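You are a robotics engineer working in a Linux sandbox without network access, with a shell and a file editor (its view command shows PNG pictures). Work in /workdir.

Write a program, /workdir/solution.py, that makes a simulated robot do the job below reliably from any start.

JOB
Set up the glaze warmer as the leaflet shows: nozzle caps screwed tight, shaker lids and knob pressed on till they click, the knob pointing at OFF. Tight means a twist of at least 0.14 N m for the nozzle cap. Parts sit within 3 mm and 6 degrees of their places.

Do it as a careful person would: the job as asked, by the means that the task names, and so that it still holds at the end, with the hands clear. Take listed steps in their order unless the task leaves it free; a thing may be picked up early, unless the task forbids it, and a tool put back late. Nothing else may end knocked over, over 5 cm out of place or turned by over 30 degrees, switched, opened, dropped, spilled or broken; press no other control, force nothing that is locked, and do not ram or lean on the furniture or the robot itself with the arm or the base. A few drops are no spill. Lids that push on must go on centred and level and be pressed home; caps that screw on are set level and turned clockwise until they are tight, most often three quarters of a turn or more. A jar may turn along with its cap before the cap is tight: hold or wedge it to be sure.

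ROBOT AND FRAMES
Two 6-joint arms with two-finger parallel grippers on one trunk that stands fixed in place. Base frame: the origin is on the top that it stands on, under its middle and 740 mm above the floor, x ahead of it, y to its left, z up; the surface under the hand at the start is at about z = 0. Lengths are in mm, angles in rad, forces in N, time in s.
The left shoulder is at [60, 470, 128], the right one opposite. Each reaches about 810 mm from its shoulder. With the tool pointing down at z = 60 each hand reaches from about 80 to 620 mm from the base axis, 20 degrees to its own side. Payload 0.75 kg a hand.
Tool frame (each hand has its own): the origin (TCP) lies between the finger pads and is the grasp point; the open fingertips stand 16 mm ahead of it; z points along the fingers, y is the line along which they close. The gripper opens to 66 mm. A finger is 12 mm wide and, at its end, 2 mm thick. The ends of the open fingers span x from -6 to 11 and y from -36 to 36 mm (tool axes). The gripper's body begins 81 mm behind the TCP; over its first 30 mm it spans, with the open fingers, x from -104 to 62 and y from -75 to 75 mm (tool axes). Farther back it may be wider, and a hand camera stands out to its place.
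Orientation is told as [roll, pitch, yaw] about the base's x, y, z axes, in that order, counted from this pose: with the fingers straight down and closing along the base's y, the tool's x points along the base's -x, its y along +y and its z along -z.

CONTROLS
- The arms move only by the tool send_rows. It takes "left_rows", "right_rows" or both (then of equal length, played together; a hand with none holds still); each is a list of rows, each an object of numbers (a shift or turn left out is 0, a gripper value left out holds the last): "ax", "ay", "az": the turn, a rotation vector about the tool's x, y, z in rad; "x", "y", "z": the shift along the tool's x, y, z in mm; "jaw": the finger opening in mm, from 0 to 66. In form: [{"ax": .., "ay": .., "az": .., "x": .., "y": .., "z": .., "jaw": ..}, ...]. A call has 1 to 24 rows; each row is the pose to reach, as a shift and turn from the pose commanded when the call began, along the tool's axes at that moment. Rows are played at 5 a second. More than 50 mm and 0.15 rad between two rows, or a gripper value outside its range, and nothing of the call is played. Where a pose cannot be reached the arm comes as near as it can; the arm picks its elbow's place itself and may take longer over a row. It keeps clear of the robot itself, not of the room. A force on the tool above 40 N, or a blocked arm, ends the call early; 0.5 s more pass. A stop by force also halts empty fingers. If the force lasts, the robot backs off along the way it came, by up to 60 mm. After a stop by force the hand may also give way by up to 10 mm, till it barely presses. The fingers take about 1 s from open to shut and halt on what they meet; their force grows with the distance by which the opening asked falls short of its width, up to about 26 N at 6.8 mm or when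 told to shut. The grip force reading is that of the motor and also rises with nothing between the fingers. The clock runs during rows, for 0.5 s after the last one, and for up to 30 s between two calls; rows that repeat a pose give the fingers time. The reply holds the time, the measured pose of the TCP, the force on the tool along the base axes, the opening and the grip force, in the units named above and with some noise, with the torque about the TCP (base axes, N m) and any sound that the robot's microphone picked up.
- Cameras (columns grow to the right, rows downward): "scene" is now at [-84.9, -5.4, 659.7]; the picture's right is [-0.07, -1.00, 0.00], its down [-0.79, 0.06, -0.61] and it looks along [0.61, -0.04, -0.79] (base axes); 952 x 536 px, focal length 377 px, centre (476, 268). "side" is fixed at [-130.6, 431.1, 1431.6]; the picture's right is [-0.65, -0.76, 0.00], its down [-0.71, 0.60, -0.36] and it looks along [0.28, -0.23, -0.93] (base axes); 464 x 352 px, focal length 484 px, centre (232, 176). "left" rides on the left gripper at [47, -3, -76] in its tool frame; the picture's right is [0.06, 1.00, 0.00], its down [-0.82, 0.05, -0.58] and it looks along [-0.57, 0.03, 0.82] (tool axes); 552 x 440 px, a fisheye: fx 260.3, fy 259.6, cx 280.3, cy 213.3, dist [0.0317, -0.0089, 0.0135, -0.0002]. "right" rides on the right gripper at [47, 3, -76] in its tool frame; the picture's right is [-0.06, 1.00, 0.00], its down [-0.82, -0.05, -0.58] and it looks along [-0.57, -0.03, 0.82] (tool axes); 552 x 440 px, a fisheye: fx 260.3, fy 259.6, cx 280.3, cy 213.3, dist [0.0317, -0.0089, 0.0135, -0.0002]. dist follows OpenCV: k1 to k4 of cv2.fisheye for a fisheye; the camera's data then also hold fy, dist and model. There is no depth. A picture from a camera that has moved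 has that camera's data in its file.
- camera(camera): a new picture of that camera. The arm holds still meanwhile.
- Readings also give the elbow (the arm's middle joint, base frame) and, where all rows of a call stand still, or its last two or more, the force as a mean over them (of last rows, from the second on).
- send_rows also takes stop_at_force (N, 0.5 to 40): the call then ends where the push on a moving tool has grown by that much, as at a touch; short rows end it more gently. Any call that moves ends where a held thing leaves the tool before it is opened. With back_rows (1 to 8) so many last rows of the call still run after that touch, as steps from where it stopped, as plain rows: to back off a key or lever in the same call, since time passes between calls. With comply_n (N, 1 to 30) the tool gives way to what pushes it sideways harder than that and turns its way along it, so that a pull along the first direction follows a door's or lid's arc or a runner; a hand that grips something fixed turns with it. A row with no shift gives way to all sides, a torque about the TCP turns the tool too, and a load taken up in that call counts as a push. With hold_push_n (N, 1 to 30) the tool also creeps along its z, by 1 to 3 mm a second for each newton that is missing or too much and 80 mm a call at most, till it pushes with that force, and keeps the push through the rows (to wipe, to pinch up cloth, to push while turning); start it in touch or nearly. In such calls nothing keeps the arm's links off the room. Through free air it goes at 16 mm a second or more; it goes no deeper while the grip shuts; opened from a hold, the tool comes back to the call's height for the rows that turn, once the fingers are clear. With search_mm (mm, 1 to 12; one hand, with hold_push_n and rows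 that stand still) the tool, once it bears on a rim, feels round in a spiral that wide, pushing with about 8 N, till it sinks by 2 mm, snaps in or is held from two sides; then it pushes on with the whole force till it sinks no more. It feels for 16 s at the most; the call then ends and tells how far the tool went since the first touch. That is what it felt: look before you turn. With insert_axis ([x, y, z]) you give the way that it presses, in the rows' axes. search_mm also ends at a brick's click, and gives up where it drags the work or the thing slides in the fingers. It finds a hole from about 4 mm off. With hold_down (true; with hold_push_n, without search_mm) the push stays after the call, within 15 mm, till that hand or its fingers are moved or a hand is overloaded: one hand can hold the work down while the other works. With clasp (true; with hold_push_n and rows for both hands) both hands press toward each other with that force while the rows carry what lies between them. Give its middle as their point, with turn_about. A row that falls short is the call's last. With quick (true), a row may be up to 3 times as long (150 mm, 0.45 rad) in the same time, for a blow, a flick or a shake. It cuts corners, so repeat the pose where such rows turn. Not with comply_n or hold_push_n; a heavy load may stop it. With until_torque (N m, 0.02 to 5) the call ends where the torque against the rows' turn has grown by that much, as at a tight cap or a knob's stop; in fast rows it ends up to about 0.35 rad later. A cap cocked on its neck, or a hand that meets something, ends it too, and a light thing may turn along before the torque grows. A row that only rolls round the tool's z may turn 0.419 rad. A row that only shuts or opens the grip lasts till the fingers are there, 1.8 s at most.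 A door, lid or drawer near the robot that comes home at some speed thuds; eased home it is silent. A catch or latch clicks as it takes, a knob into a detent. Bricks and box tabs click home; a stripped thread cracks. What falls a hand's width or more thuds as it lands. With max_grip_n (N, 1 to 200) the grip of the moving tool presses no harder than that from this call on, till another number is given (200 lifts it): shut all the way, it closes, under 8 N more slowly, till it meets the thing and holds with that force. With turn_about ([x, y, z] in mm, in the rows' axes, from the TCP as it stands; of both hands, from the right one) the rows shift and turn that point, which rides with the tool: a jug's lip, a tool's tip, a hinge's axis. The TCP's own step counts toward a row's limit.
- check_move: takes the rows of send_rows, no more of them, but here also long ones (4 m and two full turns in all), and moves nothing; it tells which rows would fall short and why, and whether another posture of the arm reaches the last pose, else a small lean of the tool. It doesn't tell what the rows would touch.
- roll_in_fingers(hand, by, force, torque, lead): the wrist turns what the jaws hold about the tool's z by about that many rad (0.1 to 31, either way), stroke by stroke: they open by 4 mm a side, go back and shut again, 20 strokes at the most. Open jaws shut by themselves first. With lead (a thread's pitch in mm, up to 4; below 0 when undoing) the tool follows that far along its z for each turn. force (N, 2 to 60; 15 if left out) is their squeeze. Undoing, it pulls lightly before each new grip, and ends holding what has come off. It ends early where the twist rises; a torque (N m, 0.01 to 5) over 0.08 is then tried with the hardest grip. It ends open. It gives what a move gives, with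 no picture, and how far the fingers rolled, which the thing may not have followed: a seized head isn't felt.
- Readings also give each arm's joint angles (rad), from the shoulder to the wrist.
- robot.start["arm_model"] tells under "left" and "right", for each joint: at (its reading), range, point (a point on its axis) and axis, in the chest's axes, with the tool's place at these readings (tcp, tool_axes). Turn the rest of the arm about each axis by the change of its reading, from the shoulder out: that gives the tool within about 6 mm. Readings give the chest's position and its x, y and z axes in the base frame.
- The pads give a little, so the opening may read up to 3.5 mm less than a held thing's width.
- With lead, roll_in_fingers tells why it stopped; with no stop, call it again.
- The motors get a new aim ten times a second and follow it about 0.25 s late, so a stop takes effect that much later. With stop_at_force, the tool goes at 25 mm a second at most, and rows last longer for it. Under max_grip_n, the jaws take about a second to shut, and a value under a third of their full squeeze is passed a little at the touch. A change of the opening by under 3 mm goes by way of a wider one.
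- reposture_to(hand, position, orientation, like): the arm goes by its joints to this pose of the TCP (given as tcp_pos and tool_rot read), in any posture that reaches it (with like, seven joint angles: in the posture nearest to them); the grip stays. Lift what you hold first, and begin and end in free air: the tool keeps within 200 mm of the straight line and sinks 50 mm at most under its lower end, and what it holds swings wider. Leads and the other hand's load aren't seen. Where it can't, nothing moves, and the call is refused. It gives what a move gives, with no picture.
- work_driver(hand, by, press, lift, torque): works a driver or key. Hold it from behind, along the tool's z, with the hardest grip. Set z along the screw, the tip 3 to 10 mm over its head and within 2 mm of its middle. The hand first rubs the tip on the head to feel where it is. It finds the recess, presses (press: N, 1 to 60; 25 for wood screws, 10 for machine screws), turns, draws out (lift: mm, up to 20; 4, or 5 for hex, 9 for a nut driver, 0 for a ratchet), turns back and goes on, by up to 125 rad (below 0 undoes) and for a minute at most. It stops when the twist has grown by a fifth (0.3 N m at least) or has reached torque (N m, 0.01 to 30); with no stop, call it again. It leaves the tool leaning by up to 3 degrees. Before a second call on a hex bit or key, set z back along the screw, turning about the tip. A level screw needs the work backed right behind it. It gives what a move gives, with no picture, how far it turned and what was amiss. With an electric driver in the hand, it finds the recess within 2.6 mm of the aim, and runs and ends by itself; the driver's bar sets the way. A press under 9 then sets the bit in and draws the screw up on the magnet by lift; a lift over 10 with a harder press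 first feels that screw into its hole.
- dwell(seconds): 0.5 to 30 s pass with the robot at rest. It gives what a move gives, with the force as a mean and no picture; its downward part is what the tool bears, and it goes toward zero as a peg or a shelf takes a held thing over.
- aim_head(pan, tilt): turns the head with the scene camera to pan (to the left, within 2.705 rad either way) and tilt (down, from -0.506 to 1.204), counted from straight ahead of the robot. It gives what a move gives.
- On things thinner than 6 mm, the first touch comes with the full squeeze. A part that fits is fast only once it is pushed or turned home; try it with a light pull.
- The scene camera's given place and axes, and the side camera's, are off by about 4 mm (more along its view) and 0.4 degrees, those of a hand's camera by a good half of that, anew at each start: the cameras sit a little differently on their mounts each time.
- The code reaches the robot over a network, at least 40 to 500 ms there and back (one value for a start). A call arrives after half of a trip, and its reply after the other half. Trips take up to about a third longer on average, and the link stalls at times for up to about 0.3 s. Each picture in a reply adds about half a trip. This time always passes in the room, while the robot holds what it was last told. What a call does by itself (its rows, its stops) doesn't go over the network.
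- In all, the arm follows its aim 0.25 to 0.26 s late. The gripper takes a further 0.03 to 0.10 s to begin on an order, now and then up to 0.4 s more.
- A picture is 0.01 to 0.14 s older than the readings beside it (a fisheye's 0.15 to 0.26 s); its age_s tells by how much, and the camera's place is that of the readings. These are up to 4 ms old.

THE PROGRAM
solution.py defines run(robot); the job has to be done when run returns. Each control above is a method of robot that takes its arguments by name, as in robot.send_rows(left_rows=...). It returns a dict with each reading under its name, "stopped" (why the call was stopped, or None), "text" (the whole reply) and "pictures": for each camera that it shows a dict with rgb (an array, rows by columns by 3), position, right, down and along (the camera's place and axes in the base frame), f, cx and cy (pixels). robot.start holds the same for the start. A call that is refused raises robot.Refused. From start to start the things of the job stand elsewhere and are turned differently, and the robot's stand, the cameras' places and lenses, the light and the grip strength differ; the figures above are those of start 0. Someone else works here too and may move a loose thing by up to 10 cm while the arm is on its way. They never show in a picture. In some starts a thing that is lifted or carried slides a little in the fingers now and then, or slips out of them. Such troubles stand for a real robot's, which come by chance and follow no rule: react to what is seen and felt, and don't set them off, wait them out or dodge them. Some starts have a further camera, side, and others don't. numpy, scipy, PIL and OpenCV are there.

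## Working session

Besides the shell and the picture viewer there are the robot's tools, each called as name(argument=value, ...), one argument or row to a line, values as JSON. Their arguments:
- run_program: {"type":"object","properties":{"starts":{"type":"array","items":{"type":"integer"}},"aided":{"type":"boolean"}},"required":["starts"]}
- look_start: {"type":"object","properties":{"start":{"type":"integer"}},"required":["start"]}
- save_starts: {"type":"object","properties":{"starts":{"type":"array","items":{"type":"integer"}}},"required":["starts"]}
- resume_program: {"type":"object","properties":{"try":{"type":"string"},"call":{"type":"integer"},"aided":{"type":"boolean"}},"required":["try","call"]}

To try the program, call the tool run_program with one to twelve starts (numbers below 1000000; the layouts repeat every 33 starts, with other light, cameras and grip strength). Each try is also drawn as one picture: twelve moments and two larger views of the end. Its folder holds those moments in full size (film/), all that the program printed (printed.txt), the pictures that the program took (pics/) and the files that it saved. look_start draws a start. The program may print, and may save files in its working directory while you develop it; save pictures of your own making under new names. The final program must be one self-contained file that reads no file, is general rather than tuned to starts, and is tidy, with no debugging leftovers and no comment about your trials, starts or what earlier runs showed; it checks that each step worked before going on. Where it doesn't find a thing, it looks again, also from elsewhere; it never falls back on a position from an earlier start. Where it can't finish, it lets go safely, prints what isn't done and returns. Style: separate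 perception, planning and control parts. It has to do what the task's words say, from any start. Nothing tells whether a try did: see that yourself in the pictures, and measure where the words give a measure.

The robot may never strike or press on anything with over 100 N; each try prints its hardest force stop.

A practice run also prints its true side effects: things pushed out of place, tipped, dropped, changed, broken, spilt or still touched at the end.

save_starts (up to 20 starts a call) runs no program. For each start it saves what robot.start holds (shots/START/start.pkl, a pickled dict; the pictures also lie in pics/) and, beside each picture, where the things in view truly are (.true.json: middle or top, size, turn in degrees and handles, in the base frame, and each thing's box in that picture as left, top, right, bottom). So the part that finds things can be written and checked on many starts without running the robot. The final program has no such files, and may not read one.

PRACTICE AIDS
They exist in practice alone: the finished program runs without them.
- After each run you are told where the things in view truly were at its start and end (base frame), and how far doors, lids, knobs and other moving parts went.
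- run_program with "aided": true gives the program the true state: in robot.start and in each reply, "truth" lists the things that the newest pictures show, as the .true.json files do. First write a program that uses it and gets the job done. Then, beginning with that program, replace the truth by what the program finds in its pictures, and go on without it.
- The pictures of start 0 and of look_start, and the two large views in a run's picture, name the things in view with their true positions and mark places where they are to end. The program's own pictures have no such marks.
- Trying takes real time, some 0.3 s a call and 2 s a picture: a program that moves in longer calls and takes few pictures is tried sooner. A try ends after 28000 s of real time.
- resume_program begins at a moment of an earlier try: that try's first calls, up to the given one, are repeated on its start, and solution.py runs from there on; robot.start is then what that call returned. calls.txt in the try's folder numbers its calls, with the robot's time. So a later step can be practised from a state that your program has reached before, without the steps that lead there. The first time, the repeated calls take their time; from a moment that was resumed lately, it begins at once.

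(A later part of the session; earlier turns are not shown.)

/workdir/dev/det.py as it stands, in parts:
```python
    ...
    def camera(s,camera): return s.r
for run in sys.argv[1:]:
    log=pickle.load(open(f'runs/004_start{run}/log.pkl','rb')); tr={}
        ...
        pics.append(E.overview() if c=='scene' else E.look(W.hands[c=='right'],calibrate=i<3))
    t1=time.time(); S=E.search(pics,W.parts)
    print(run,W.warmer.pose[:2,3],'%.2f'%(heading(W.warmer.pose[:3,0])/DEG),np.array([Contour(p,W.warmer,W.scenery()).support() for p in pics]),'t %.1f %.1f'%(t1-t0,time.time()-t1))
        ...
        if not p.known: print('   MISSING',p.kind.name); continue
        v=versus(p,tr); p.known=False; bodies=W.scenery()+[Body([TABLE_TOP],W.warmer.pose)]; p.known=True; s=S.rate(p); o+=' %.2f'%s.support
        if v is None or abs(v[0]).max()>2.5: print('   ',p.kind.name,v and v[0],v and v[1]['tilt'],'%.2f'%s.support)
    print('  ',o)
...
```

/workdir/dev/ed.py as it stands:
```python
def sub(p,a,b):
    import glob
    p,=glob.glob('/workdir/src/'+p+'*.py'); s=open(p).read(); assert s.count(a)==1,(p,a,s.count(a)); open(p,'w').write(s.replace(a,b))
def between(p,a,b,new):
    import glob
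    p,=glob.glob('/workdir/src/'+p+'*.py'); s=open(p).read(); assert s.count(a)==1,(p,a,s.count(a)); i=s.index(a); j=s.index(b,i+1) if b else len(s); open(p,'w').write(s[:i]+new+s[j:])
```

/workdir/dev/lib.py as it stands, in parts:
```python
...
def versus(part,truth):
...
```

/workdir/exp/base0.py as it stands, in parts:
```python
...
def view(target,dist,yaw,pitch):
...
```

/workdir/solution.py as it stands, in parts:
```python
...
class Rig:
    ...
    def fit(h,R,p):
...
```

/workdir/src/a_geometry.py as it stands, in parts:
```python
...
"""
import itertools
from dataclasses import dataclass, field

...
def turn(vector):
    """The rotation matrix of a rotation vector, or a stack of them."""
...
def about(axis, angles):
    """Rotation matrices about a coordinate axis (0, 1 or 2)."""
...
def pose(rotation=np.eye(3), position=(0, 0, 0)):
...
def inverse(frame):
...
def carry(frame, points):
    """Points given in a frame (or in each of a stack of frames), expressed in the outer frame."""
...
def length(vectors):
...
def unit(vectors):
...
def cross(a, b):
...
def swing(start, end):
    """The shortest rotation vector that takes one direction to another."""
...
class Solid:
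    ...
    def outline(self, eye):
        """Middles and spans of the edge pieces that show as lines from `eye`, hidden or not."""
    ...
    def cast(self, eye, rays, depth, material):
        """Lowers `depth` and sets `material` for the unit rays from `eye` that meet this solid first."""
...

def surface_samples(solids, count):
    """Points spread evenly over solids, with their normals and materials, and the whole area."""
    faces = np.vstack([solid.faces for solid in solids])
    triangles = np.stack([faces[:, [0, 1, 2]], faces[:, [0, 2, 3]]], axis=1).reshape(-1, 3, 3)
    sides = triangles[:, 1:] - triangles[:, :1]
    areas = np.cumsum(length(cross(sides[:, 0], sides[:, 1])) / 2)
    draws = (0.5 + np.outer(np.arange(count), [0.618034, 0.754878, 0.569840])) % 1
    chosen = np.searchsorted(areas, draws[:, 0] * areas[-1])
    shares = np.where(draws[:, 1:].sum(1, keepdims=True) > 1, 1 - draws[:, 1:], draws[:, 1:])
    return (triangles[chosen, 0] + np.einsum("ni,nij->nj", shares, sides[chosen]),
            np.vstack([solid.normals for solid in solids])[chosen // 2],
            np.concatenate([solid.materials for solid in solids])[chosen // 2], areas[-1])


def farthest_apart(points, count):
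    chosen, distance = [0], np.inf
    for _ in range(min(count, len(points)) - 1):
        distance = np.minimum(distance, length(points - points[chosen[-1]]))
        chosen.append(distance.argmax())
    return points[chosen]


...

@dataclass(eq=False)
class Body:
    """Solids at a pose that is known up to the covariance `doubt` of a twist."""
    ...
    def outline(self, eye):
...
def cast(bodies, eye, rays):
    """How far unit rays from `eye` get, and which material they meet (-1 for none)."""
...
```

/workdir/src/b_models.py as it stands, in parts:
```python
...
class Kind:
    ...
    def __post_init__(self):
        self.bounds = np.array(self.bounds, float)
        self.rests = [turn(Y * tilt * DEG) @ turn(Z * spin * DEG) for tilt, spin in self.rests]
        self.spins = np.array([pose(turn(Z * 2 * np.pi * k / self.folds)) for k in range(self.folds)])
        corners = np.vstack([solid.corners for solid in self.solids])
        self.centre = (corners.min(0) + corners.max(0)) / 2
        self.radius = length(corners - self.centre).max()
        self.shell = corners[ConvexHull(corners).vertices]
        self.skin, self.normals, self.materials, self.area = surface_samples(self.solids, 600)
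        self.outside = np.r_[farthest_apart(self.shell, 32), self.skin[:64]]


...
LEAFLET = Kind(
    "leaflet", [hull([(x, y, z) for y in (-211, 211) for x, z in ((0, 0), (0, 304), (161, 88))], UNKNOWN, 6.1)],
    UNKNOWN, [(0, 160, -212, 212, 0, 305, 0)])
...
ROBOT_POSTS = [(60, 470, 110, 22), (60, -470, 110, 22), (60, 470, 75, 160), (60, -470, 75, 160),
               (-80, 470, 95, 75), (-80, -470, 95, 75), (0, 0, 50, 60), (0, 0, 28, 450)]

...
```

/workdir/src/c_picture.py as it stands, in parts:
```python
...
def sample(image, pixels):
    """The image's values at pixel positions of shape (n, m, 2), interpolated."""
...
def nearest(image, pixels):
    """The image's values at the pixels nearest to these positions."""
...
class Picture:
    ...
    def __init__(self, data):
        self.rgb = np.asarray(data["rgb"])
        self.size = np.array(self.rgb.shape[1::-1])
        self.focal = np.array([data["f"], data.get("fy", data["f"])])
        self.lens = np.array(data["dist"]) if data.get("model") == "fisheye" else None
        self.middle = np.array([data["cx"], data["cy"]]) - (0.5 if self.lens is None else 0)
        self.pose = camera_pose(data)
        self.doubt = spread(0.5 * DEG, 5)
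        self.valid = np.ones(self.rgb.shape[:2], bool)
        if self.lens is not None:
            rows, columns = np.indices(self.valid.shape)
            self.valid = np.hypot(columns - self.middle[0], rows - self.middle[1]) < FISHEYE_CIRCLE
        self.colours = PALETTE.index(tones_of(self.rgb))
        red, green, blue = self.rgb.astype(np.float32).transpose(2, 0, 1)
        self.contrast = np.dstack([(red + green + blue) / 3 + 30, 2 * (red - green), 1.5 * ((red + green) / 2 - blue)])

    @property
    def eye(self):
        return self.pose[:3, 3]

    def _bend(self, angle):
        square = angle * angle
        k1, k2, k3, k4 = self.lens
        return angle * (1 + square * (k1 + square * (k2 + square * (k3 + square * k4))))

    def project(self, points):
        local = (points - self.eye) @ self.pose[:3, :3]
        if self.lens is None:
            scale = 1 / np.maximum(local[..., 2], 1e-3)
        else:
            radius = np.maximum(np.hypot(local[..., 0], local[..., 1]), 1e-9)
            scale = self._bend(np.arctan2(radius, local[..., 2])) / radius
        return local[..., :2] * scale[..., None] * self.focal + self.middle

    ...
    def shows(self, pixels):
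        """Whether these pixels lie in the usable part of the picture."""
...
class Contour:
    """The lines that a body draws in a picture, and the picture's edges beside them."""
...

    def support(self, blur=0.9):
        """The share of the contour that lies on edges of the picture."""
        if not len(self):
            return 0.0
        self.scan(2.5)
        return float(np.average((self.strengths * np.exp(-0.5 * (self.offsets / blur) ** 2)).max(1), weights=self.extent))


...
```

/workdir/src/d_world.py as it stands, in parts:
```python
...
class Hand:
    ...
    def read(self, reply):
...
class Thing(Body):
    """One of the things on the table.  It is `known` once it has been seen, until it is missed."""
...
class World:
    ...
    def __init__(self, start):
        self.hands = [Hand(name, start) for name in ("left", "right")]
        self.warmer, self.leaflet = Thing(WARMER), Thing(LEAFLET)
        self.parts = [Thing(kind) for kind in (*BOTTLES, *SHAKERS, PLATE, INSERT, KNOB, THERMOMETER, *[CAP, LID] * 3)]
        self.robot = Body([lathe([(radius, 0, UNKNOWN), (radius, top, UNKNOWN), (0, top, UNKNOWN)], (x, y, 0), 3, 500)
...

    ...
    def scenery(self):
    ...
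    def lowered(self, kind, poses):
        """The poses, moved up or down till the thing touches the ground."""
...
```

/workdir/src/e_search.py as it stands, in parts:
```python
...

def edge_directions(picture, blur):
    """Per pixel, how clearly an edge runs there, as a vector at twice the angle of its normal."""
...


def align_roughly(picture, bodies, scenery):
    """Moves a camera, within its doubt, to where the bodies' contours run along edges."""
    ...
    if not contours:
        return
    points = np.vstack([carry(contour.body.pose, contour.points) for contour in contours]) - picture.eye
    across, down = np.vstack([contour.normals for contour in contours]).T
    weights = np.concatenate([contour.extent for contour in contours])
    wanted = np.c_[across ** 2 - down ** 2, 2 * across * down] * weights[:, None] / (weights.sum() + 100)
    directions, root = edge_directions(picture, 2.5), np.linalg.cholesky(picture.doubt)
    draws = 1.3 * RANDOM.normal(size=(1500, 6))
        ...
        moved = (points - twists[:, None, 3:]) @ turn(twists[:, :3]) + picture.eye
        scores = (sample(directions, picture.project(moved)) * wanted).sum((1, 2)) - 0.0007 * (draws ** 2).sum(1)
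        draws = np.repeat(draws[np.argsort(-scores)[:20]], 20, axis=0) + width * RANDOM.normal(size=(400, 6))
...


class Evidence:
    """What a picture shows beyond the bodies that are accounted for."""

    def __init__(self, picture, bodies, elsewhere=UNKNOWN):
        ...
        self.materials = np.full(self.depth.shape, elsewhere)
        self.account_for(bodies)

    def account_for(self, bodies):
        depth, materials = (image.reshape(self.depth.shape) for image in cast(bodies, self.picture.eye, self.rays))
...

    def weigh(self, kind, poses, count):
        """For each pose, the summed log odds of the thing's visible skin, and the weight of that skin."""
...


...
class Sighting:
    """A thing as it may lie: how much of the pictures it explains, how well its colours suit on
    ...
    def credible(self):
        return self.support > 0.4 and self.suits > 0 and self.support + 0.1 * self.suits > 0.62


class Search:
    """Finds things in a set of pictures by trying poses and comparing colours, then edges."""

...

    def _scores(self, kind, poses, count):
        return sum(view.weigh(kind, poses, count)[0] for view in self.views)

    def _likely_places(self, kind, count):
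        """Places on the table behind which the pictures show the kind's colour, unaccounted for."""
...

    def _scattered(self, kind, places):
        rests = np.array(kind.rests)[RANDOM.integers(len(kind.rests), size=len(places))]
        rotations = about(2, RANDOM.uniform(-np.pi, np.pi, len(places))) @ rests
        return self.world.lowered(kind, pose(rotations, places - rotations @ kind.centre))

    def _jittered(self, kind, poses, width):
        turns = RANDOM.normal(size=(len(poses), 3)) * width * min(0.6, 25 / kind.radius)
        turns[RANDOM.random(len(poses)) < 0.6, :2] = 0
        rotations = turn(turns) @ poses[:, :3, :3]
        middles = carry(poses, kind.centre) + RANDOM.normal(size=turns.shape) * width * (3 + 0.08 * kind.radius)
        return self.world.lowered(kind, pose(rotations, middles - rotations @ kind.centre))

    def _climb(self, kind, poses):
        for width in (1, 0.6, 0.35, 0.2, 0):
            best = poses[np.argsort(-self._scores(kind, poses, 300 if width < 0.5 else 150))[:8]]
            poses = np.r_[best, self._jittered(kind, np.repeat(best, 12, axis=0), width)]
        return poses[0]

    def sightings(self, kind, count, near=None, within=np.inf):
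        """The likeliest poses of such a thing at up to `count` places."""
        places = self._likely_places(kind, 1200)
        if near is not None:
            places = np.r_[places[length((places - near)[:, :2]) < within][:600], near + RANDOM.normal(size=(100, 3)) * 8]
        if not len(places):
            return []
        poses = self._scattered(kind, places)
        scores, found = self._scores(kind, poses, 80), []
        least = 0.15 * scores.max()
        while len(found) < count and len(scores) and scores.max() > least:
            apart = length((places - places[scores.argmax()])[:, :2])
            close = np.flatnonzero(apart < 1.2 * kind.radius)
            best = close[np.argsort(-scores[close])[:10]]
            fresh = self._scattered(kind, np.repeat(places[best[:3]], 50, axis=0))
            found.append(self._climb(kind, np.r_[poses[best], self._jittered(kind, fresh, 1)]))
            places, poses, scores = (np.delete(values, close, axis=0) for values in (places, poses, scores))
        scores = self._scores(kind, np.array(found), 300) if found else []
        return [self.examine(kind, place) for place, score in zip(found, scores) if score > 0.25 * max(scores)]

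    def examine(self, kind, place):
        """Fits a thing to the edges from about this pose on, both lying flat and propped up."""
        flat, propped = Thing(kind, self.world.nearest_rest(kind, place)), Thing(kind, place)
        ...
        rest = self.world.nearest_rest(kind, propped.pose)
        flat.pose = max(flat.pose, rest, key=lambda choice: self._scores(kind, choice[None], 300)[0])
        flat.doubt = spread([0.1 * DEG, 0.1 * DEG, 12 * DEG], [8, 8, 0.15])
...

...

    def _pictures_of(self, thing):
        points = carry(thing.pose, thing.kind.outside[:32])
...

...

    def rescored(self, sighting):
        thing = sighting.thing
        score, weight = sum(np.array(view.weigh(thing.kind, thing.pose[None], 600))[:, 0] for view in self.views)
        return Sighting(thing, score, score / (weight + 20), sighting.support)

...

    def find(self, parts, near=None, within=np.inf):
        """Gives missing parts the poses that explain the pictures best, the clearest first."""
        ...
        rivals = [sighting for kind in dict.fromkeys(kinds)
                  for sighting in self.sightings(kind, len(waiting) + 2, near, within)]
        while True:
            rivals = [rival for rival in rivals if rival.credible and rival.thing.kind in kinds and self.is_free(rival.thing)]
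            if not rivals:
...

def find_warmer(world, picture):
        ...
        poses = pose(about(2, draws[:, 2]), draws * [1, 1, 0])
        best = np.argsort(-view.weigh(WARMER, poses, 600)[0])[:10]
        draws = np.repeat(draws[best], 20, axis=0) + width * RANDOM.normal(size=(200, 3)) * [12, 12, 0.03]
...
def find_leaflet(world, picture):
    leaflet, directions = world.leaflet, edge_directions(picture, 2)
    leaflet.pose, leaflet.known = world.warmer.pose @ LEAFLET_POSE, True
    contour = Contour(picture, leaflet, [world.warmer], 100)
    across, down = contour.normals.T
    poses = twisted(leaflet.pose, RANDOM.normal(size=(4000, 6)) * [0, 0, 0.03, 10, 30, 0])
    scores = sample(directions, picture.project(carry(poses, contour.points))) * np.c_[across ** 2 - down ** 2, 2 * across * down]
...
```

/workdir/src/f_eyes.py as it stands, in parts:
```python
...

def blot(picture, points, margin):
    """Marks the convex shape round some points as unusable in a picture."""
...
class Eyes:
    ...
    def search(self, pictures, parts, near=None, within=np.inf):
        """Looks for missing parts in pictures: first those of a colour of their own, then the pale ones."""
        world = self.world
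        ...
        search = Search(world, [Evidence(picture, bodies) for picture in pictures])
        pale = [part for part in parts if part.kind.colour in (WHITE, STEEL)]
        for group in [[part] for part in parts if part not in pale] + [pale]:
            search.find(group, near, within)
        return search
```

```bash
cd /workdir && python3 - <<'E'
exec(open('dev/ed.py').read())
sub('c_','''        return float(np.average((self.strengths * np.exp(-0.5 * (self.offsets / blur) ** 2)).max(1), weights=self.extent))''',
'''        found = (np.minimum(1.5 * self.strengths, 1) * np.exp(-0.5 * (self.offsets / blur) ** 2)).max(1)
        return float(np.average(found, weights=self.extent * np.where(np.equal(*self.materials.T), 0.15 + 0.5 * found, 1)))''')
sub('c_',"def support(self, blur=0.9):","def support(self, blur=1.2):")
sub('c_','''lies on edges of the picture."""''','''lies on edges of the picture.  Creases may well be invisible."""''')
sub('e_',"return self.support > 0.4 and self.suits > 0 and self.support + 0.1 * self.suits > 0.62","return self.support > 0.3 and self.suits > -0.5")
s=open('dev/det.py').read()
s=s.replace("    t1=time.time();","""    pl=[t for t in tr if t['name']=='well plate'][0]['centre']; OFF=pose(np.eye(3),(pl[0]-45,pl[1]-285,0))@inverse(W.warmer.pose)
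    t1=time.time();""").replace("versus(p,tr)","versus(Thing(p.kind,OFF@p.pose),tr)")
s=s.replace("for run in","""osg=Search.sightings
def sg(s,kind,*a):
    r=osg(s,kind,*a); o=''
    for x in r:
        v=versus(Thing(kind,OFF@x.thing.pose),tr); e=abs(v[0]).max() if v else 99
        o+=' | %s %d %.1f %.2f'%('OK' if e<4 else '~%d'%e if length(v[0][:3])<25 else 'x',x.score,x.suits,x.support)
    if os.environ.get('V'): print('  ',kind.name[:8],o)
    return r
Search.sightings=sg; import os
for run in""",1)
open('dev/det.py','w').write(s)
E
export OMP_NUM_THREADS=1 V=1; python3 dev/det.py 33 >/tmp/a & python3 dev/det.py 13; wait; cat /tmp/a
```

```text
   chocolat  | x 8632 0.7 0.10 | x 7476 2.2 0.30 | x 13714 1.1 0.14
   strawber  | x 17828 1.5 0.12 | x 12298 1.4 0.09 | OK 11422 2.6 0.81
   pandan b  | x -215 -0.3 0.10
   red shak  | OK 11048 2.5 0.90
   yellow s  | OK 8071 2.4 0.65 | x 3307 1.9 0.45 | x 3157 0.7 0.11
   blue sha  | OK 8450 2.6 0.68 | x 1910 0.7 0.19
   well pla  | x 30121 2.0 0.14 | x 28624 2.4 0.15
   water in  | OK 134554 2.2 0.67 | OK 132430 2.2 0.67 | x 19951 0.4 0.33
   heat kno  | x 11247 2.8 0.22 | x 10979 2.8 0.39 | x 9037 2.4 0.36
   thermome  | x 6619 1.9 0.21 | x 6468 1.9 0.19 | x 6274 2.4 0.44 | x 8434 2.4 0.48 | x 5402 1.6 0.44 | x 2813 0.7 0.09 | x 7883 2.2 0.57 | x 596 0.1 0.09 | x 6095 2.0 0.32
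   nozzle c  | x 9899 2.8 0.51 | OK 9648 2.8 0.87 | OK 9545 2.7 0.84 | x 7143 2.9 0.62 | OK 6674 2.8 0.92 | x 5013 1.1 0.14 | x 3902 0.9 0.13 | x 4692 2.7 0.67 | x 3164 1.3 0.51
   shaker l  | x 9951 2.2 0.28 | OK 11061 2.6 0.89 | OK 8656 2.7 0.87 | OK 7408 2.3 0.89 | x 5273 1.2 0.26 | x 9978 2.2 0.27 | x 5501 1.3 0.17 | x 3516 1.0 0.25 | x 3610 1.2 0.23
13 [274.87  80.59] -0.08 [0.93 0.9  0.82 0.84 0.82 0.93 0.91] t 2.6 16.2
    chocolate bottle [-267.63 -323.1   -38.     90.    -34.27] 0 0.30
   MISSING pandan bottle
   MISSING well plate
    heat knob [-196.91  -24.71    5.61  -30.99    0.  ] 31 0.32
    thermometer [ 68.74 127.85  30.72  74.36   0.  ] 77 0.44
   MISSING shaker lid
    0.30 0.81 0.90 0.65 0.68 0.67 0.32 0.44 0.87 0.89 0.84 0.87 0.92
   chocolat  | OK 15961 1.9 0.79 | x 14556 1.2 0.17 | x 7999 1.1 0.12
   strawber  | x 16549 1.4 0.15 | x 11234 1.3 0.14 | OK 10618 2.5 0.86
   pandan b  | OK 2195 2.1 0.89
   red shak  | OK 6320 2.3 0.68
   yellow s  | OK 8268 2.4 0.70 | x 5129 2.6 0.51 | x 3418 0.7 0.06
   blue sha  | OK 5597 2.2 0.81
   well pla  | x 26565 1.6 0.25
   water in  | OK 126368 2.3 0.79 | x 92018 2.0 0.28
   heat kno  | x 11120 2.7 0.29 | x 10914 2.8 0.42 | x 8144 2.8 0.43
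   thermome  | x 6070 1.8 0.22 | x 5880 2.4 0.41 | x 6099 1.9 0.22 | x 7825 2.2 0.42 | x 7195 2.2 0.27 | x 5063 2.8 0.60 | x 5293 1.6 0.39 | x 4556 1.5 0.25 | x 2793 1.8 0.13
   nozzle c  | ~126 9098 2.6 0.51 | OK 9779 2.8 0.83 | x 7608 2.7 0.50 | x 6400 2.7 0.52 | ~116 3670 2.3 0.71 | x 5781 2.7 0.49 | x 2856 0.8 0.17 | x 2603 1.6 0.58
   shaker l  | x 10399 2.4 0.34 | OK 8906 2.5 0.88 | OK 6829 2.1 0.85 | x 5495 1.3 0.20 | OK 6361 2.4 0.79 | x 5210 1.3 0.25 | x 10467 2.4 0.33 | x 4040 1.7 0.23 | x 4084 1.7 0.22
33 [276.78  26.08] 0.14 [0.94 0.88 0.83 0.84 0.86 0.94 0.95] t 2.5 15.6
   MISSING well plate
    heat knob [-140.03   54.27   -0.38    0.01   41.36] 0 0.42
   MISSING thermometer
    nozzle cap [   1.45    8.03    9.03 -116.99    0.  ] 117 0.71
    nozzle cap [  9.15   0.43 -14.39 126.65   0.  ] 0 0.51
    shaker lid [ 35.86 402.57   2.98   9.85   0.  ] 0 0.34
    0.79 0.86 0.89 0.68 0.70 0.81 0.79 0.42 0.83 0.88 0.71 0.79 0.51 0.34
```

View /workdir/v/d33.png

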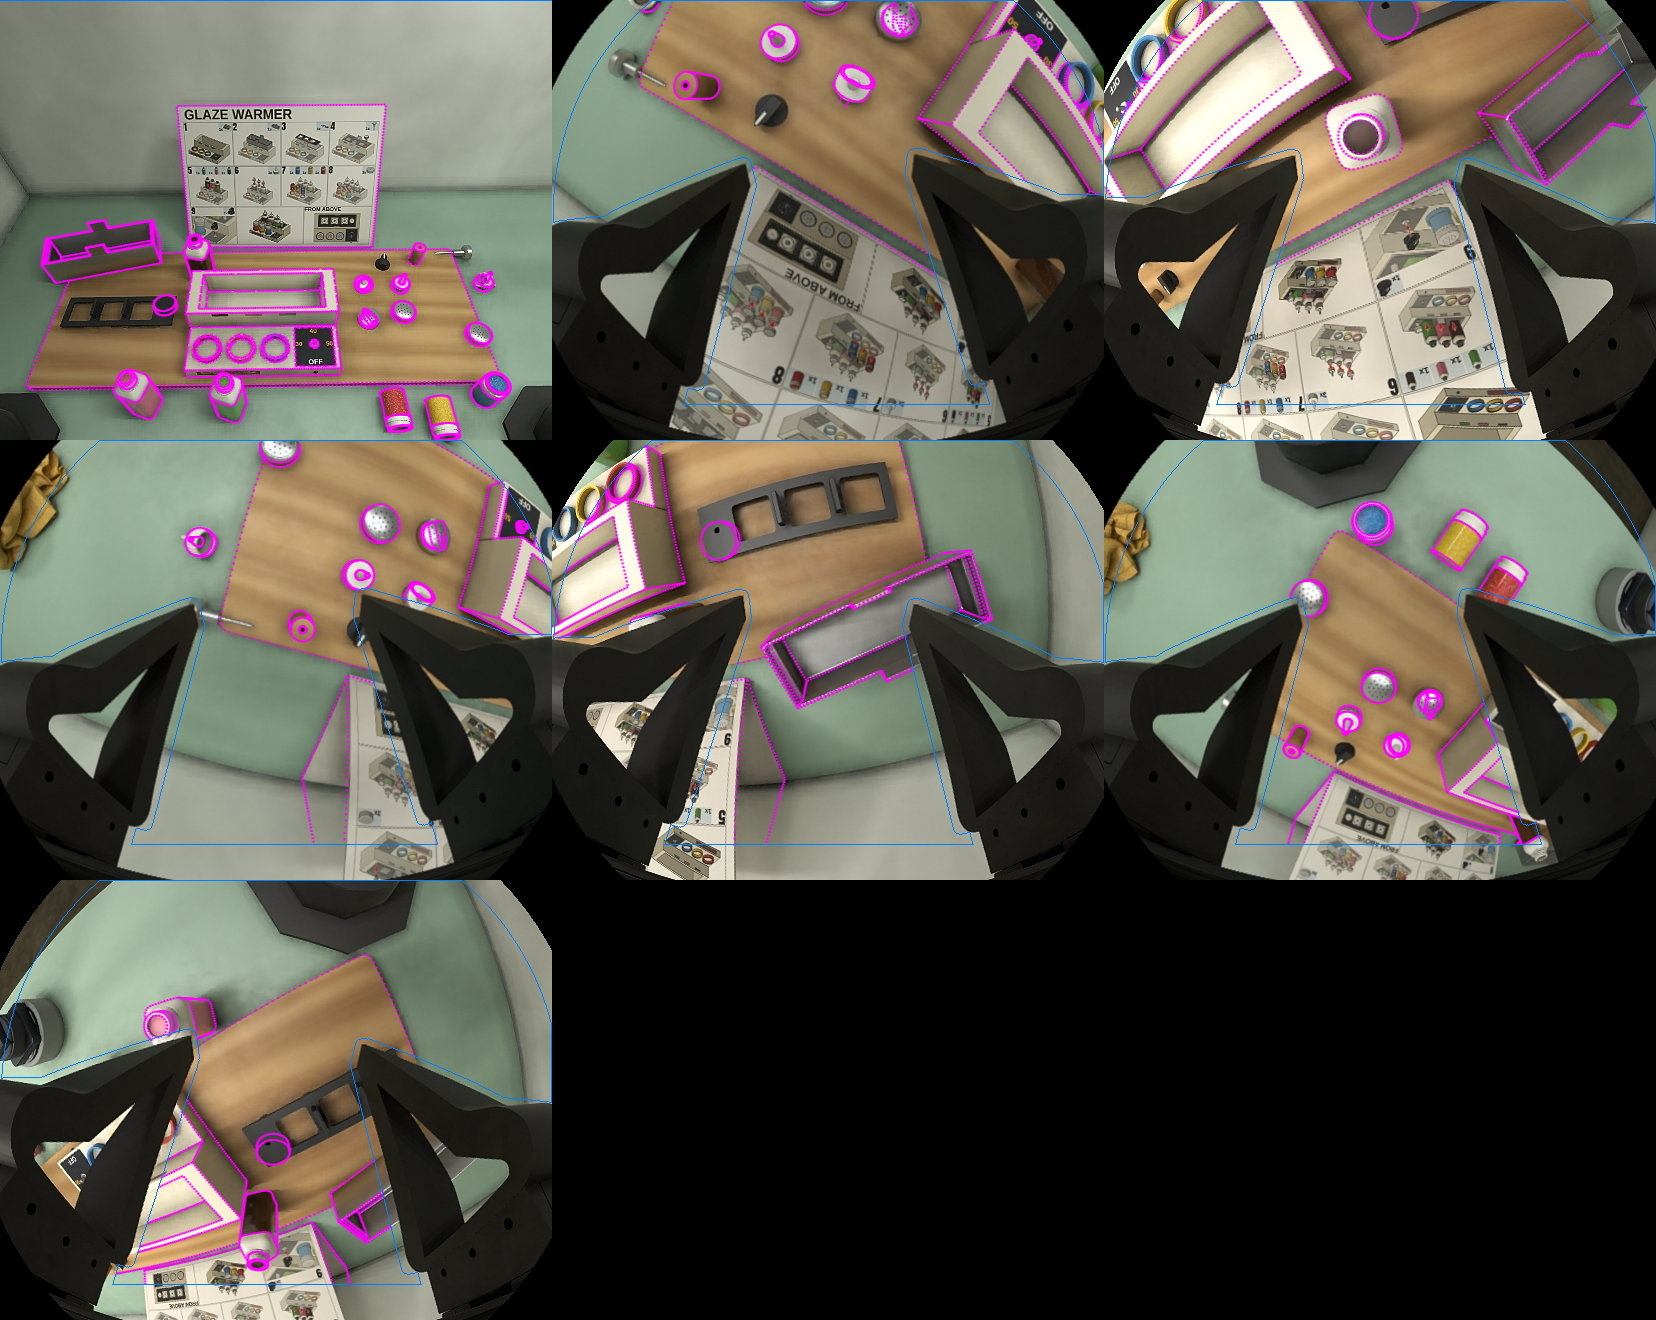

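```bash
cd /workdir && python3 - <<'E'
exec(open('dev/ed.py').read())
sub('b_m',"(0, 0, 50, 60), (0, 0, 28, 450)]","(0, 0, 52, 45), (-10, 0, 28, 140), (-40, 0, 30, 280)]")
sub('b_m',"((0, 0), (0, 304), (161, 88))","((0, 0), (0, 304), (2, 0), (2, 304))")
sub('b_m',"self.skin, self.normals, self.materials, self.area = surface_samples(self.solids, 600)\n        self.outside = np.r_[farthest_apart(self.shell, 32), self.skin[:64]]",
"""edges = np.vstack([solid.points for solid in self.solids])
        self.outside = np.r_[farthest_apart(self.shell, 32), farthest_apart(edges, 72)]""")
between('a_','def surface_samples','def farthest_apart','')
between('e_','def edge_directions','def align_roughly','''def edge_directions(picture, *blurs):
    """Per pixel, how clearly an edge runs there, as a vector at twice the angle of its normal."""
    image = cv2.GaussianBlur(picture.contrast, (0, 0), 0.7)
    across, down = (cv2.Sobel(image, -1, *order) / (8 * image[..., :1]) for order in ((1, 0), (0, 1)))
    a, b, c = ((first * second).sum(2) for first, second in ((across, across), (across, down), (down, down)))
    energy = a + c
    strength = picture.valid / (0.5 * energy + cv2.GaussianBlur(energy, (0, 0), 2.5) + (0.5 * EDGE_SLOPE) ** 2)
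    sharp = np.dstack([(a - c) * strength, 2 * b * strength])
    return [cv2.GaussianBlur(sharp, (0, 0), blur) * np.float32(np.hypot(blur, 1.2) / 2) for blur in blurs]


def doubled(normals):
    """Unit vectors at twice the angle."""
    across, down = normals[..., 0], normals[..., 1]
    return np.stack([across ** 2 - down ** 2, 2 * across * down], axis=-1)


''')
sub('e_','''    across, down = np.vstack([contour.normals for contour in contours]).T
''','')
sub('e_',"np.c_[across ** 2 - down ** 2, 2 * across * down] * weights","doubled(np.vstack([contour.normals for contour in contours])) * weights")
sub('e_',"edge_directions(picture, 2.5), np","edge_directions(picture, 2.5)[0], np")
sub('e_',"0.0007 * (draws","0.001 * (draws")
sub('e_',"edge_directions(picture, 2)\n","edge_directions(picture, 2)[0]\n")
sub('e_',"    across, down = contour.normals.T\n","")
sub('e_',"np.c_[across ** 2 - down ** 2, 2 * across * down]\n    leaflet","doubled(contour.normals)\n    leaflet")
sub('e_','class Evidence:','''class Aspects:
    """How a kind of thing looks from all round: sample points of its skin and of its contours."""
    HEIGHTS, ANGLES = np.linspace(-0.995, 0.995, 200), 2.399963 * np.arange(200)
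    DIRECTIONS = np.c_[np.sqrt(1 - HEIGHTS ** 2) * np.cos(ANGLES), np.sqrt(1 - HEIGHTS ** 2) * np.sin(ANGLES), HEIGHTS]

    def __init__(self, kind):
        self.kind, self.body = kind, Body(kind.solids, np.eye(4))
        shape = len(self.DIRECTIONS), int(30 + kind.radius * 0.6)
        self.skin, self.edges, self.tangents = np.zeros((3, *shape, 3), np.float32)
        self.materials, self.areas = np.zeros(shape, int), np.zeros(shape[0])

    def toward(self, eyes):
        """The numbers of the aspects that are seen from these places in the thing's frame."""
        numbers = ((eyes - self.kind.centre) @ self.DIRECTIONS.T).argmax(1)
        for number in np.unique(numbers[self.areas[numbers] == 0]):
            self._draw(number)
        return numbers

    def _draw(self, number):
        kind, direction, count = self.kind, self.DIRECTIONS[number], self.skin.shape[1]
        eye = kind.centre + direction * (200 + kind.radius * 1.5)
        screen = kind.radius * (2 * (np.outer(np.arange(12 * count), [0.754878, 0.569840]) % 1) - 1)
        rays = unit(kind.centre + screen @ turn(swing(Z, direction))[:, :2].T - eye)
        points, spans = self.body.outline(eye)
        sight = unit(points - eye)
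        aside = unit(cross(sight, spans))
        depth, materials = cast([self.body], eye, np.r_[rays, sight, unit(points + aside - eye), unit(points - aside - eye)])
        hits = np.flatnonzero(materials[:len(rays)] >= 0)
        chosen = np.resize(hits, count)
        self.skin[number], self.materials[number] = eye + rays[chosen] * depth[chosen, None], materials[chosen]
        self.areas[number] = 4 * kind.radius ** 2 * len(hits) / len(rays)
        _, left, right = materials[len(rays):].reshape(3, -1)
        shown = depth[len(rays):len(rays) + len(points)] > length(points - eye) - 1.5
        extent = np.cumsum(shown * length(cross(sight, spans)) * np.where(left == right, 0.3, 1))
        chosen = np.searchsorted(extent, (np.arange(count) + 0.5) * extent[-1] / count)
        self.edges[number], self.tangents[number] = points[chosen], unit(spans[chosen])


aspects_of = functools.cache(Aspects)


class Evidence:''')
sub('a_','import itertools\n','import functools\nimport itertools\n')
sub('e_','''        self.account_for(bodies)

''','''        self.directions = edge_directions(picture, 3.5, 2, 1)
        self.account_for(bodies)

''')
between('e_','    def weigh(self','@dataclass','''    def weigh(self, kind, poses, sharpness):
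        """For each pose: the weight of what is in view of the thing, and times that weight the mean
        log odds of its colours and the mean strength of its edges."""
        picture, aspects, result = self.picture, aspects_of(kind), np.zeros((3, len(poses)))
        middles = picture.project(carry(poses, kind.centre))
        near = np.flatnonzero(np.all((middles > -kind.radius) & (middles < picture.size + kind.radius), axis=1))
        if not len(near):
            return result
        local = (inverse(picture.pose) @ poses[near]).astype(np.float32)
        numbers = aspects.toward(-np.einsum("nij,ni->nj", local[:, :3, :3], local[:, :3, 3]))
        points = carry(local, aspects.skin[numbers])
        _, row, column, seen = self._spots(points)
        odds = PALETTE.log[picture.colours[row, column], aspects.materials[numbers]] - self.expected[row, column]
        size = aspects.areas[numbers] * picture.focal[0] / np.maximum(length(points[:, 0]), 100)
        result[:2, near] = size * seen.mean(1), size * (seen * np.clip(odds, -3, 3)).mean(1)
        pixels, _, _, seen = self._spots(carry(local, aspects.edges[numbers]))
        along = unit(picture.image_of(carry(local, aspects.edges[numbers] + aspects.tangents[numbers])) - pixels)
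        strength = -(sample(self.directions[sharpness], pixels) * doubled(along)).sum(-1)
        result[2, near] = result[0, near] * (seen * np.maximum(strength, -0.1)).sum(1) / (seen.sum(1) + 2)
        return result

    def _spots(self, points):
        """Where points of the camera's frame show, and whether they are in plain view."""
        picture = self.picture
        pixels = picture.image_of(points)
        column, row = (np.clip(pixels[..., k] + 0.5, 0, picture.size[k] - 1).astype(int) for k in range(2))
        inside = (column > 0) & (row > 0) & (column < picture.size[0] - 1) & (row < picture.size[1] - 1)
        return pixels, row, column, inside & picture.valid[row, column] & (length(points) < self.depth[row // 2, column // 2] + 5)


''')
sub('c_','''        local = (points - self.eye) @ self.pose[:3, :3]
''','''        return self.image_of((points - self.eye) @ self.pose[:3, :3])

    def image_of(self, local):
''')
sub('c_','''np.array([data["f"], data.get("fy", data["f"])])''','''np.float32([data["f"], data.get("fy", data["f"])])''')
sub('c_','''np.array(data["dist"])''','''np.float32(data["dist"])''')
sub('c_','''np.array([data["cx"], data["cy"]])''','''np.float32([data["cx"], data["cy"]])''')
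between('e_','    def _scores(self','    def _likely_places','''    def _scores(self, kind, poses, sharpness=2):
        weight, colours, edges = sum(view.weigh(kind, poses, sharpness) for view in self.views)
        return np.maximum(colours + 0.3 * weight, 0) * (0.05 + np.maximum(edges, 0) / (weight + 50)) ** (1 + sharpness / 2)

''')
between('e_','    def _scattered(self','    def examine','''    def _scattered(self, kind, places):
        """Random resting poses in which some part of the thing is at each of the places."""
        rests = np.array(kind.rests)[RANDOM.integers(len(kind.rests), size=len(places))]
        rotations = about(2, RANDOM.uniform(-np.pi, np.pi, len(places))) @ rests
        anchors = kind.centre + (RANDOM.choice(kind.outside, len(places)) - kind.centre) * RANDOM.random((len(places), 1))
        return self.world.lowered(kind, pose(rotations, places - np.einsum("nij,nj->ni", rotations, anchors)))

    def _jittered(self, kind, poses, width):
        widths = width * RANDOM.choice([0.4, 1, 2.5], (len(poses), 1))
        turns = RANDOM.normal(size=(len(poses), 3)) * widths * min(0.5, 15 / kind.radius)
        turns[RANDOM.random(len(poses)) < 0.6, :2] = 0
        turns[RANDOM.random(len(poses)) < 0.1] = np.pi * Z
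        rotations = turn(turns) @ poses[:, :3, :3]
        middles = carry(poses, kind.centre) + RANDOM.normal(size=turns.shape) * widths * (2.5 + 0.07 * kind.radius)
        return self.world.lowered(kind, pose(rotations, middles - rotations @ kind.centre))

    def _climb(self, kind, crowds):
        """The best pose near each crowd of poses, with its score."""
        for sharpness, width, keep in ((0, 1, 10), (0, 0.8, 8), (1, 0.5, 6), (1, 0.3, 4), (2, 0.15, 3), (2, 0, 1)):
            scores = self._scores(kind, crowds.reshape(-1, 4, 4), sharpness).reshape(crowds.shape[:2])
            best = crowds[np.arange(len(crowds))[:, None], np.argsort(-scores, axis=1)[:, :keep]]
            young = np.repeat(best, 14, axis=1)
            crowds = np.concatenate([best, self._jittered(kind, young.reshape(-1, 4, 4), width).reshape(young.shape)], 1)
        return crowds[:, 0], scores.max(1)

    def sightings(self, kind, count, near=None, within=np.inf):
        """The likeliest poses of such a thing at up to `count` places."""
        places = self._likely_places(kind, 3000)
        if near is not None:
            places = np.r_[places[length((places - near)[:, :2]) < within][:1500], near + RANDOM.normal(size=(200, 3)) * 8]
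        if not len(places):
            return []
        poses = self._scattered(kind, places)
        middles, scores, crowds = carry(poses, kind.centre), self._scores(kind, poses, 0), []
        least = 0.1 * scores.max()
        while len(crowds) < count * len(kind.rests) and scores.max() > least:
            first = scores.argmax()
            close = np.flatnonzero((length(middles - middles[first]) < min(1.2 * kind.radius, 45))
                                   & (poses[:, 2, :3] @ poses[first, 2, :3] > 0.8))
            best = poses[np.resize(close[np.argsort(-scores[close])], 12)]
            crowds.append(np.r_[best, self._jittered(kind, np.repeat(best, 10, axis=0), 1)])
            scores[close] = 0
        if not crowds:
            return []
        poses, scores = self._climb(kind, np.array(crowds))
        return [self.examine(kind, poses[k]) for k in np.argsort(-scores)[:count] if scores[k] > 0.15 * scores.max()]

''')
sub('e_',"choice[None], 300)[0]","choice[None], 1)[0]")
sub('e_',"score, weight = sum(np.array(view.weigh(thing.kind, thing.pose[None], 600))[:, 0] for","weight, score, _ = sum(view.weigh(thing.kind, thing.pose[None], 2)[:, 0] for")
sub('e_',"view.weigh(WARMER, poses, 600)[0]","view.weigh(WARMER, poses, 0)[1]")
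between('e_','''    @property
    def credible''','class Search','''    def reaches(self, standard):
        return self.suits > 0 and self.support + 0.08 * min(self.suits - 2, 0) > standard


''')
sub('e_',"def find(self, parts, near=None","def find(self, parts, standard, near=None")
sub('e_',"rival.credible and","rival.reaches(standard) and")
sub('e_',"len(waiting) + 2,","len(waiting) + 3,")
sub('f_','''        for group in [[part] for part in parts if part not in pale] + [pale]:
            search.find(group, near, within)''','''        for standard, group in itertools.product(STANDARDS, [[part] for part in parts if part not in pale] + [pale]):
            search.find(group, standard, near, within)''')
sub('f_','def blot(picture','STANDARDS = (0.65, 0.6, 0.52)\n\n\ndef blot(picture')
sub('d_',"(*BOTTLES, *SHAKERS, PLATE, INSERT, KNOB,","(INSERT, PLATE, *BOTTLES, *SHAKERS, KNOB,")
E
export OMP_NUM_THREADS=1 V=1; python3 dev/det.py 33 >/tmp/a & python3 dev/det.py 13; wait; cat /tmp/a
```

```text
   water in  | OK 89949 2.4 0.68 | OK 90654 2.3 0.58 | OK 93520 2.3 0.68 | ~5 85112 2.1 0.56
   well pla  | OK 50767 2.8 0.85 | OK 50767 2.8 0.85
   chocolat  | OK 8865 1.9 0.76 | x 5531 2.3 0.51 | x 4484 2.1 0.40 | x 3663 0.9 0.33
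   strawber  | OK 13713 2.5 0.82 | x 3140 0.8 0.34 | x 5212 1.1 0.21
   pandan b  | OK 5735 2.5 0.87
   red shak  | OK 12297 2.6 0.91
   yellow s  | OK 8726 2.4 0.65 | ~15 4623 1.2 0.54 | x 4100 2.5 0.63 | x 3812 2.4 0.60
   blue sha  | OK 9192 2.6 0.69 | ~16 4954 1.4 0.55
   heat kno  | x 6015 2.4 0.36 | x 4391 1.6 0.24 | x 6342 2.4 0.38 | x 6758 2.7 0.40
   thermome  | OK 4800 2.7 0.74 | x 8229 2.5 0.48 | x 8745 2.4 0.42 | x 6480 2.0 0.37 | x 6598 2.0 0.33 | x 5989 1.9 0.44 | x 6463 2.0 0.39 | x 5783 2.5 0.51 | x 4013 2.2 0.27 | x 2509 0.6 0.15
   nozzle c  | OK 7831 2.8 0.87 | OK 7246 2.7 0.84 | OK 5342 2.8 0.92 | OK 5293 2.7 0.92 | x 8382 2.8 0.58 | x 7813 2.9 0.59 | x 7337 2.9 0.53 | ~127 8182 2.6 0.58 | ~127 7276 2.4 0.50 | x 5559 2.9 0.60
   shaker l  | OK 11829 2.6 0.89 | OK 11851 2.7 0.89 | OK 9090 2.7 0.87 | x 5695 1.3 0.21 | x 5221 1.1 0.15
   heat kno  | OK 3248 1.7 0.81 | OK 3179 1.7 0.81 | ~90 1736 0.8 0.49 | x 1351 2.2 0.32
13 [274.72  80.69] -0.05 [0.94 0.9  0.82 0.85 0.82 0.94 0.91] t 2.5 26.4
    heat knob [ 0.06 -0.44 -1.03  2.71  0.  ] 31 0.81
    0.68 0.85 0.76 0.82 0.87 0.91 0.65 0.69 0.81 0.74 0.87 0.89 0.84 0.89 0.92 0.87
   water in  | OK 96989 2.4 0.80 | OK 91480 2.3 0.80 | OK 96989 2.4 0.80 | OK 91188 2.3 0.80
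   well pla  | OK 48026 2.7 0.90 | OK 48211 2.7 0.90
   chocolat  | OK 19242 2.0 0.80 | x 7217 1.5 0.73
   strawber  | OK 12954 2.7 0.86
   pandan b  | OK 6285 2.8 0.91
   red shak  | OK 7033 2.3 0.67 | OK 7729 2.5 0.67
   yellow s  | OK 8829 2.4 0.70 | x 5633 2.5 0.63 | x 6026 2.6 0.48 | x 3898 2.0 0.66
   blue sha  | OK 6832 2.6 0.82
   heat kno  | x 4532 1.6 0.28 | x 4537 1.6 0.26 | x 7129 2.7 0.44 | x 7188 2.7 0.42
   thermome  | x 4962 2.6 0.46 | x 7531 2.2 0.42 | x 4360 2.3 0.45 | x 6865 2.0 0.32 | x 6258 2.2 0.39 | x 6028 2.1 0.40 | x 6047 2.1 0.40 | x 5563 1.9 0.34 | x 2919 2.3 0.29 | x 2669 2.2 0.34
   nozzle c  | OK 7644 2.8 0.83 | OK 7185 2.8 0.91 | x 7691 2.8 0.52 | x 8101 2.8 0.55 | ~126 7080 2.6 0.52 | ~125 7597 2.4 0.54 | OK 4061 2.8 0.81 | x 5941 2.8 0.49 | x 6269 2.7 0.44 | x 4246 2.7 0.54
   shaker l  | OK 11679 2.6 0.84 | OK 9607 2.7 0.86 | OK 6970 2.6 0.80 | x 5930 1.3 0.25 | x 5850 1.5 0.29
   heat kno  | OK 4178 1.9 0.84 | ~121 3580 1.6 0.52 | ~143 3909 1.8 0.59 | x 745 1.8 0.54
   thermome  | x 2943 2.2 0.38 | x 3232 2.7 0.25 | x 928 0.8 0.27 | x 857 0.9 0.24
   thermome  | OK 2588 1.4 0.63 | x 3064 2.2 0.38 | x 2480 2.0 0.34 | x 2928 2.3 0.34
33 [276.75  26.14] 0.15 [0.93 0.87 0.81 0.84 0.85 0.94 0.95] t 2.5 27.3
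    0.80 0.90 0.80 0.86 0.91 0.67 0.70 0.82 0.84 0.63 0.91 0.84 0.83 0.86 0.81 0.80
```

```bash
cd /workdir && python3 - <<'E'
exec(open('dev/ed.py').read())
between('e_','    def _pictures_of','    def rescored','''    def _views_of(self, thing):
        points = carry(thing.pose, thing.kind.outside)
        return [view for view in self.views if view.picture.shows(view.picture.project(points)).mean() > 0.25]

    def _fit(self, thing, blurs, ties=()):
        fit([(view.picture, thing) for view in self._views_of(thing)], [thing], self.world.scenery(), blurs, ties)

    def rate(self, thing):
        total, weight = 0.0, 10.0
        for view in self._views_of(thing):
            contour = Contour(view.picture, thing, self.world.scenery())
            if len(contour):
                total += contour.extent.sum() * (contour.support() - 0.5 * view.overflow(contour))
                weight += contour.extent.sum()
        return self.rescored(Sighting(thing, 0, 0, total / weight))

''')
sub('e_','''    def _spots(self''','''    def overflow(self, contour):
        """The share of a silhouette beyond which the thing's colour goes on, unaccounted for."""
        piece, side = np.nonzero(contour.materials < 0)
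        beyond = contour.pixels[piece] + contour.normals[piece] * (9 * side - 4.5)[:, None]
        odds = PALETTE.log[nearest(self.picture.colours, beyond), contour.body.kind.colour] - nearest(self.expected, beyond)
        return np.sum((odds > 1.5) & self.picture.shows(beyond)) / (len(piece) + 1)

    def _spots(self''')
between('f_','        pale = [part','        return search','''        for standard, group in itertools.product(STANDARDS, SEARCH_ORDER):
            search.find([part for part in parts if part.kind in group], standard, near, within)
''')
sub('f_',"first those of a colour of their own, then the pale ones.","the large and plain ones first, and ever less strictly.")
sub('f_','STANDARDS = (0.65, 0.6, 0.52)','SEARCH_ORDER = [[kind] for kind in (INSERT, PLATE, *BOTTLES, *SHAKERS)] + [[LID, CAP], [KNOB], [THERMOMETER]]\nSTANDARDS = (0.6, 0.55, 0.47)')
sub('e_',"len(waiting) + 3,","kinds.count(kind) + 3,")
s=open('dev/det.py').read().replace("if os.environ.get('V')","if os.environ.get('V') or any(x.support>.45 and abs((versus(Thing(kind,OFF@x.thing.pose),tr) or [np.ones(1)*99])[0][:3]).max()>25 for x in r if kind is not CAP)").replace("max()>2.5","max()>3.5")
open('dev/det.py','w').write(s)
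E
export OMP_NUM_THREADS=1; python3 dev/det.py 1 6 7 12 33 >/tmp/a & python3 dev/det.py 19 22 28 31 13; wait; cat /tmp/a
```

```text
   strawber  | OK 18720 2.6 0.74 | OK 18720 2.6 0.74 | x 8675 1.5 0.65 | OK 18720 2.6 0.74
19 [323.25 -27.72] -0.23 [0.94 0.88 0.84 0.84 0.87 0.93 0.96] t 2.3 27.4
   MISSING heat knob
   MISSING thermometer
    0.82 0.88 0.83 0.74 0.87 0.66 0.90 0.87 0.84 0.89 0.85 0.84 0.89 0.86
   chocolat  | x 8134 1.6 0.70 | OK 12393 2.2 0.80 | x 6240 2.6 0.30 | x 6851 2.7 0.30
   strawber  | OK 13463 2.7 0.85 | x 7411 1.3 0.69
22 [326.07  82.83] 0.40 [0.92 0.85 0.82 0.79 0.69 0.94 0.93] t 2.3 24.2
   MISSING thermometer
    0.74 0.87 0.80 0.85 0.86 0.86 0.70 0.69 0.85 0.85 0.89 0.83 0.87 0.83 0.86
   chocolat  | OK 14353 2.5 0.73 | x 9702 1.6 0.64 | x 7541 2.3 0.04 | x 6445 1.8 0.20
   yellow s  | OK 9349 2.4 0.70 | x 6219 2.6 0.41 | x 4807 2.2 0.55 | x 6489 2.7 0.27
28 [326.59  77.69] 0.09 [0.92 0.85 0.77 0.85 0.74 0.92 0.88] t 2.5 23.6
    0.72 0.86 0.73 0.76 0.79 0.73 0.70 0.78 0.83 0.72 0.86 0.86 0.80 0.85 0.86 0.77
   yellow s  | OK 7361 2.4 0.87 | OK 7130 2.4 0.86 | x 4209 2.6 0.40 | x 2571 2.0 0.56
31 [327.45  24.51] 0.04 [0.93 0.86 0.88 0.84 0.85 0.93 0.9 ] t 2.5 24.8
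    thermometer [-0.03 -2.53  5.26  8.51  0.  ] 69 0.60
    0.68 0.87 0.77 0.82 0.82 0.85 0.87 0.82 0.78 0.60 0.91 0.84 0.80 0.85 0.82 0.79
   chocolat  | x 8584 1.6 0.62 | OK 8120 2.1 0.76 | x 5539 2.3 0.47 | x 4618 2.1 0.36
   strawber  | OK 13379 2.5 0.82 | x 2741 1.2 0.68 | x 3362 0.9 0.29
13 [274.67  80.52] -0.08 [0.94 0.9  0.82 0.85 0.82 0.94 0.91] t 2.2 21.2
   MISSING thermometer
    0.64 0.85 0.76 0.82 0.87 0.90 0.65 0.69 0.81 0.87 0.88 0.84 0.88 0.92 0.87
   chocolat  | OK 16159 1.3 0.75 | x 3931 0.8 0.54
   heat kno  | OK 3987 1.8 0.78 | ~154 3437 1.7 0.59 | ~118 4400 1.9 0.56 | x 719 1.7 0.66
1 [330.28 -17.7 ] 0.12 [0.93 0.84 0.84 0.81 0.87 0.93 0.95] t 2.4 28.7
   MISSING thermometer
    0.78 0.87 0.75 0.88 0.81 0.71 0.86 0.82 0.78 0.84 0.79 0.81 0.77 0.85 0.59
6 [327.78  84.61] 0.12 [0.93 0.85 0.74 0.81 0.77 0.94 0.95] t 2.7 23.6
    heat knob [  1.56   0.24  -4.03 119.63   9.27] 0 0.69
   MISSING shaker lid
    0.78 0.88 0.81 0.71 0.85 0.88 0.89 0.84 0.69 0.67 0.88 0.91 0.87 0.88 0.86
   chocolat  | OK 19302 2.5 0.78 | x 8427 1.4 0.65 | x 6883 2.0 0.19 | x 7210 2.1 0.28
   strawber  | OK 16509 2.2 0.82 | OK 16508 2.2 0.82 | x 8038 1.4 0.55 | OK 16509 2.2 0.82
   yellow s  | OK 7169 2.5 0.84 | OK 7117 2.3 0.84 | x 6688 2.6 0.42 | x 6984 2.6 0.47
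7 [280.16  76.45] -0.39 [0.93 0.87 0.66 0.85 0.75 0.93 0.91] t 2.6 21.7
    0.74 0.87 0.78 0.87 0.82 0.91 0.84 0.66 0.81 0.75 0.90 0.83 0.84 0.84 0.86 0.65
   well pla  | OK 50570 2.8 0.84 | x 28336 1.9 0.70
   chocolat  | OK 15153 2.4 0.80 | x 9287 1.6 0.64 | x 6282 2.8 0.58 | x 5776 2.0 0.20
   pandan b  | OK 8473 2.7 0.85 | OK 8473 2.7 0.85 | x 4813 1.6 0.35 | x 4165 1.2 0.48
12 [226.89 128.56] -0.34 [0.92 0.85 0.8  0.88 0.79 0.93 0.87] t 2.4 23.1
    0.70 0.86 0.80 0.77 0.85 0.90 0.84 0.76 0.87 0.58 0.81 0.89 0.85 0.88 0.78 0.85
   chocolat  | OK 19512 1.9 0.80 | x 7447 1.6 0.72
   strawber  | OK 12954 2.7 0.86 | x 3080 1.6 0.64
   heat kno  | OK 4146 1.9 0.84 | ~144 3986 1.8 0.57 | ~121 3589 1.6 0.50 | x 738 1.7 0.58
33 [276.73  26.08] 0.15 [0.93 0.87 0.81 0.83 0.86 0.94 0.95] t 2.5 22.3
   MISSING thermometer
    0.79 0.90 0.80 0.86 0.91 0.67 0.70 0.82 0.84 0.91 0.85 0.83 0.87 0.81 0.79
```

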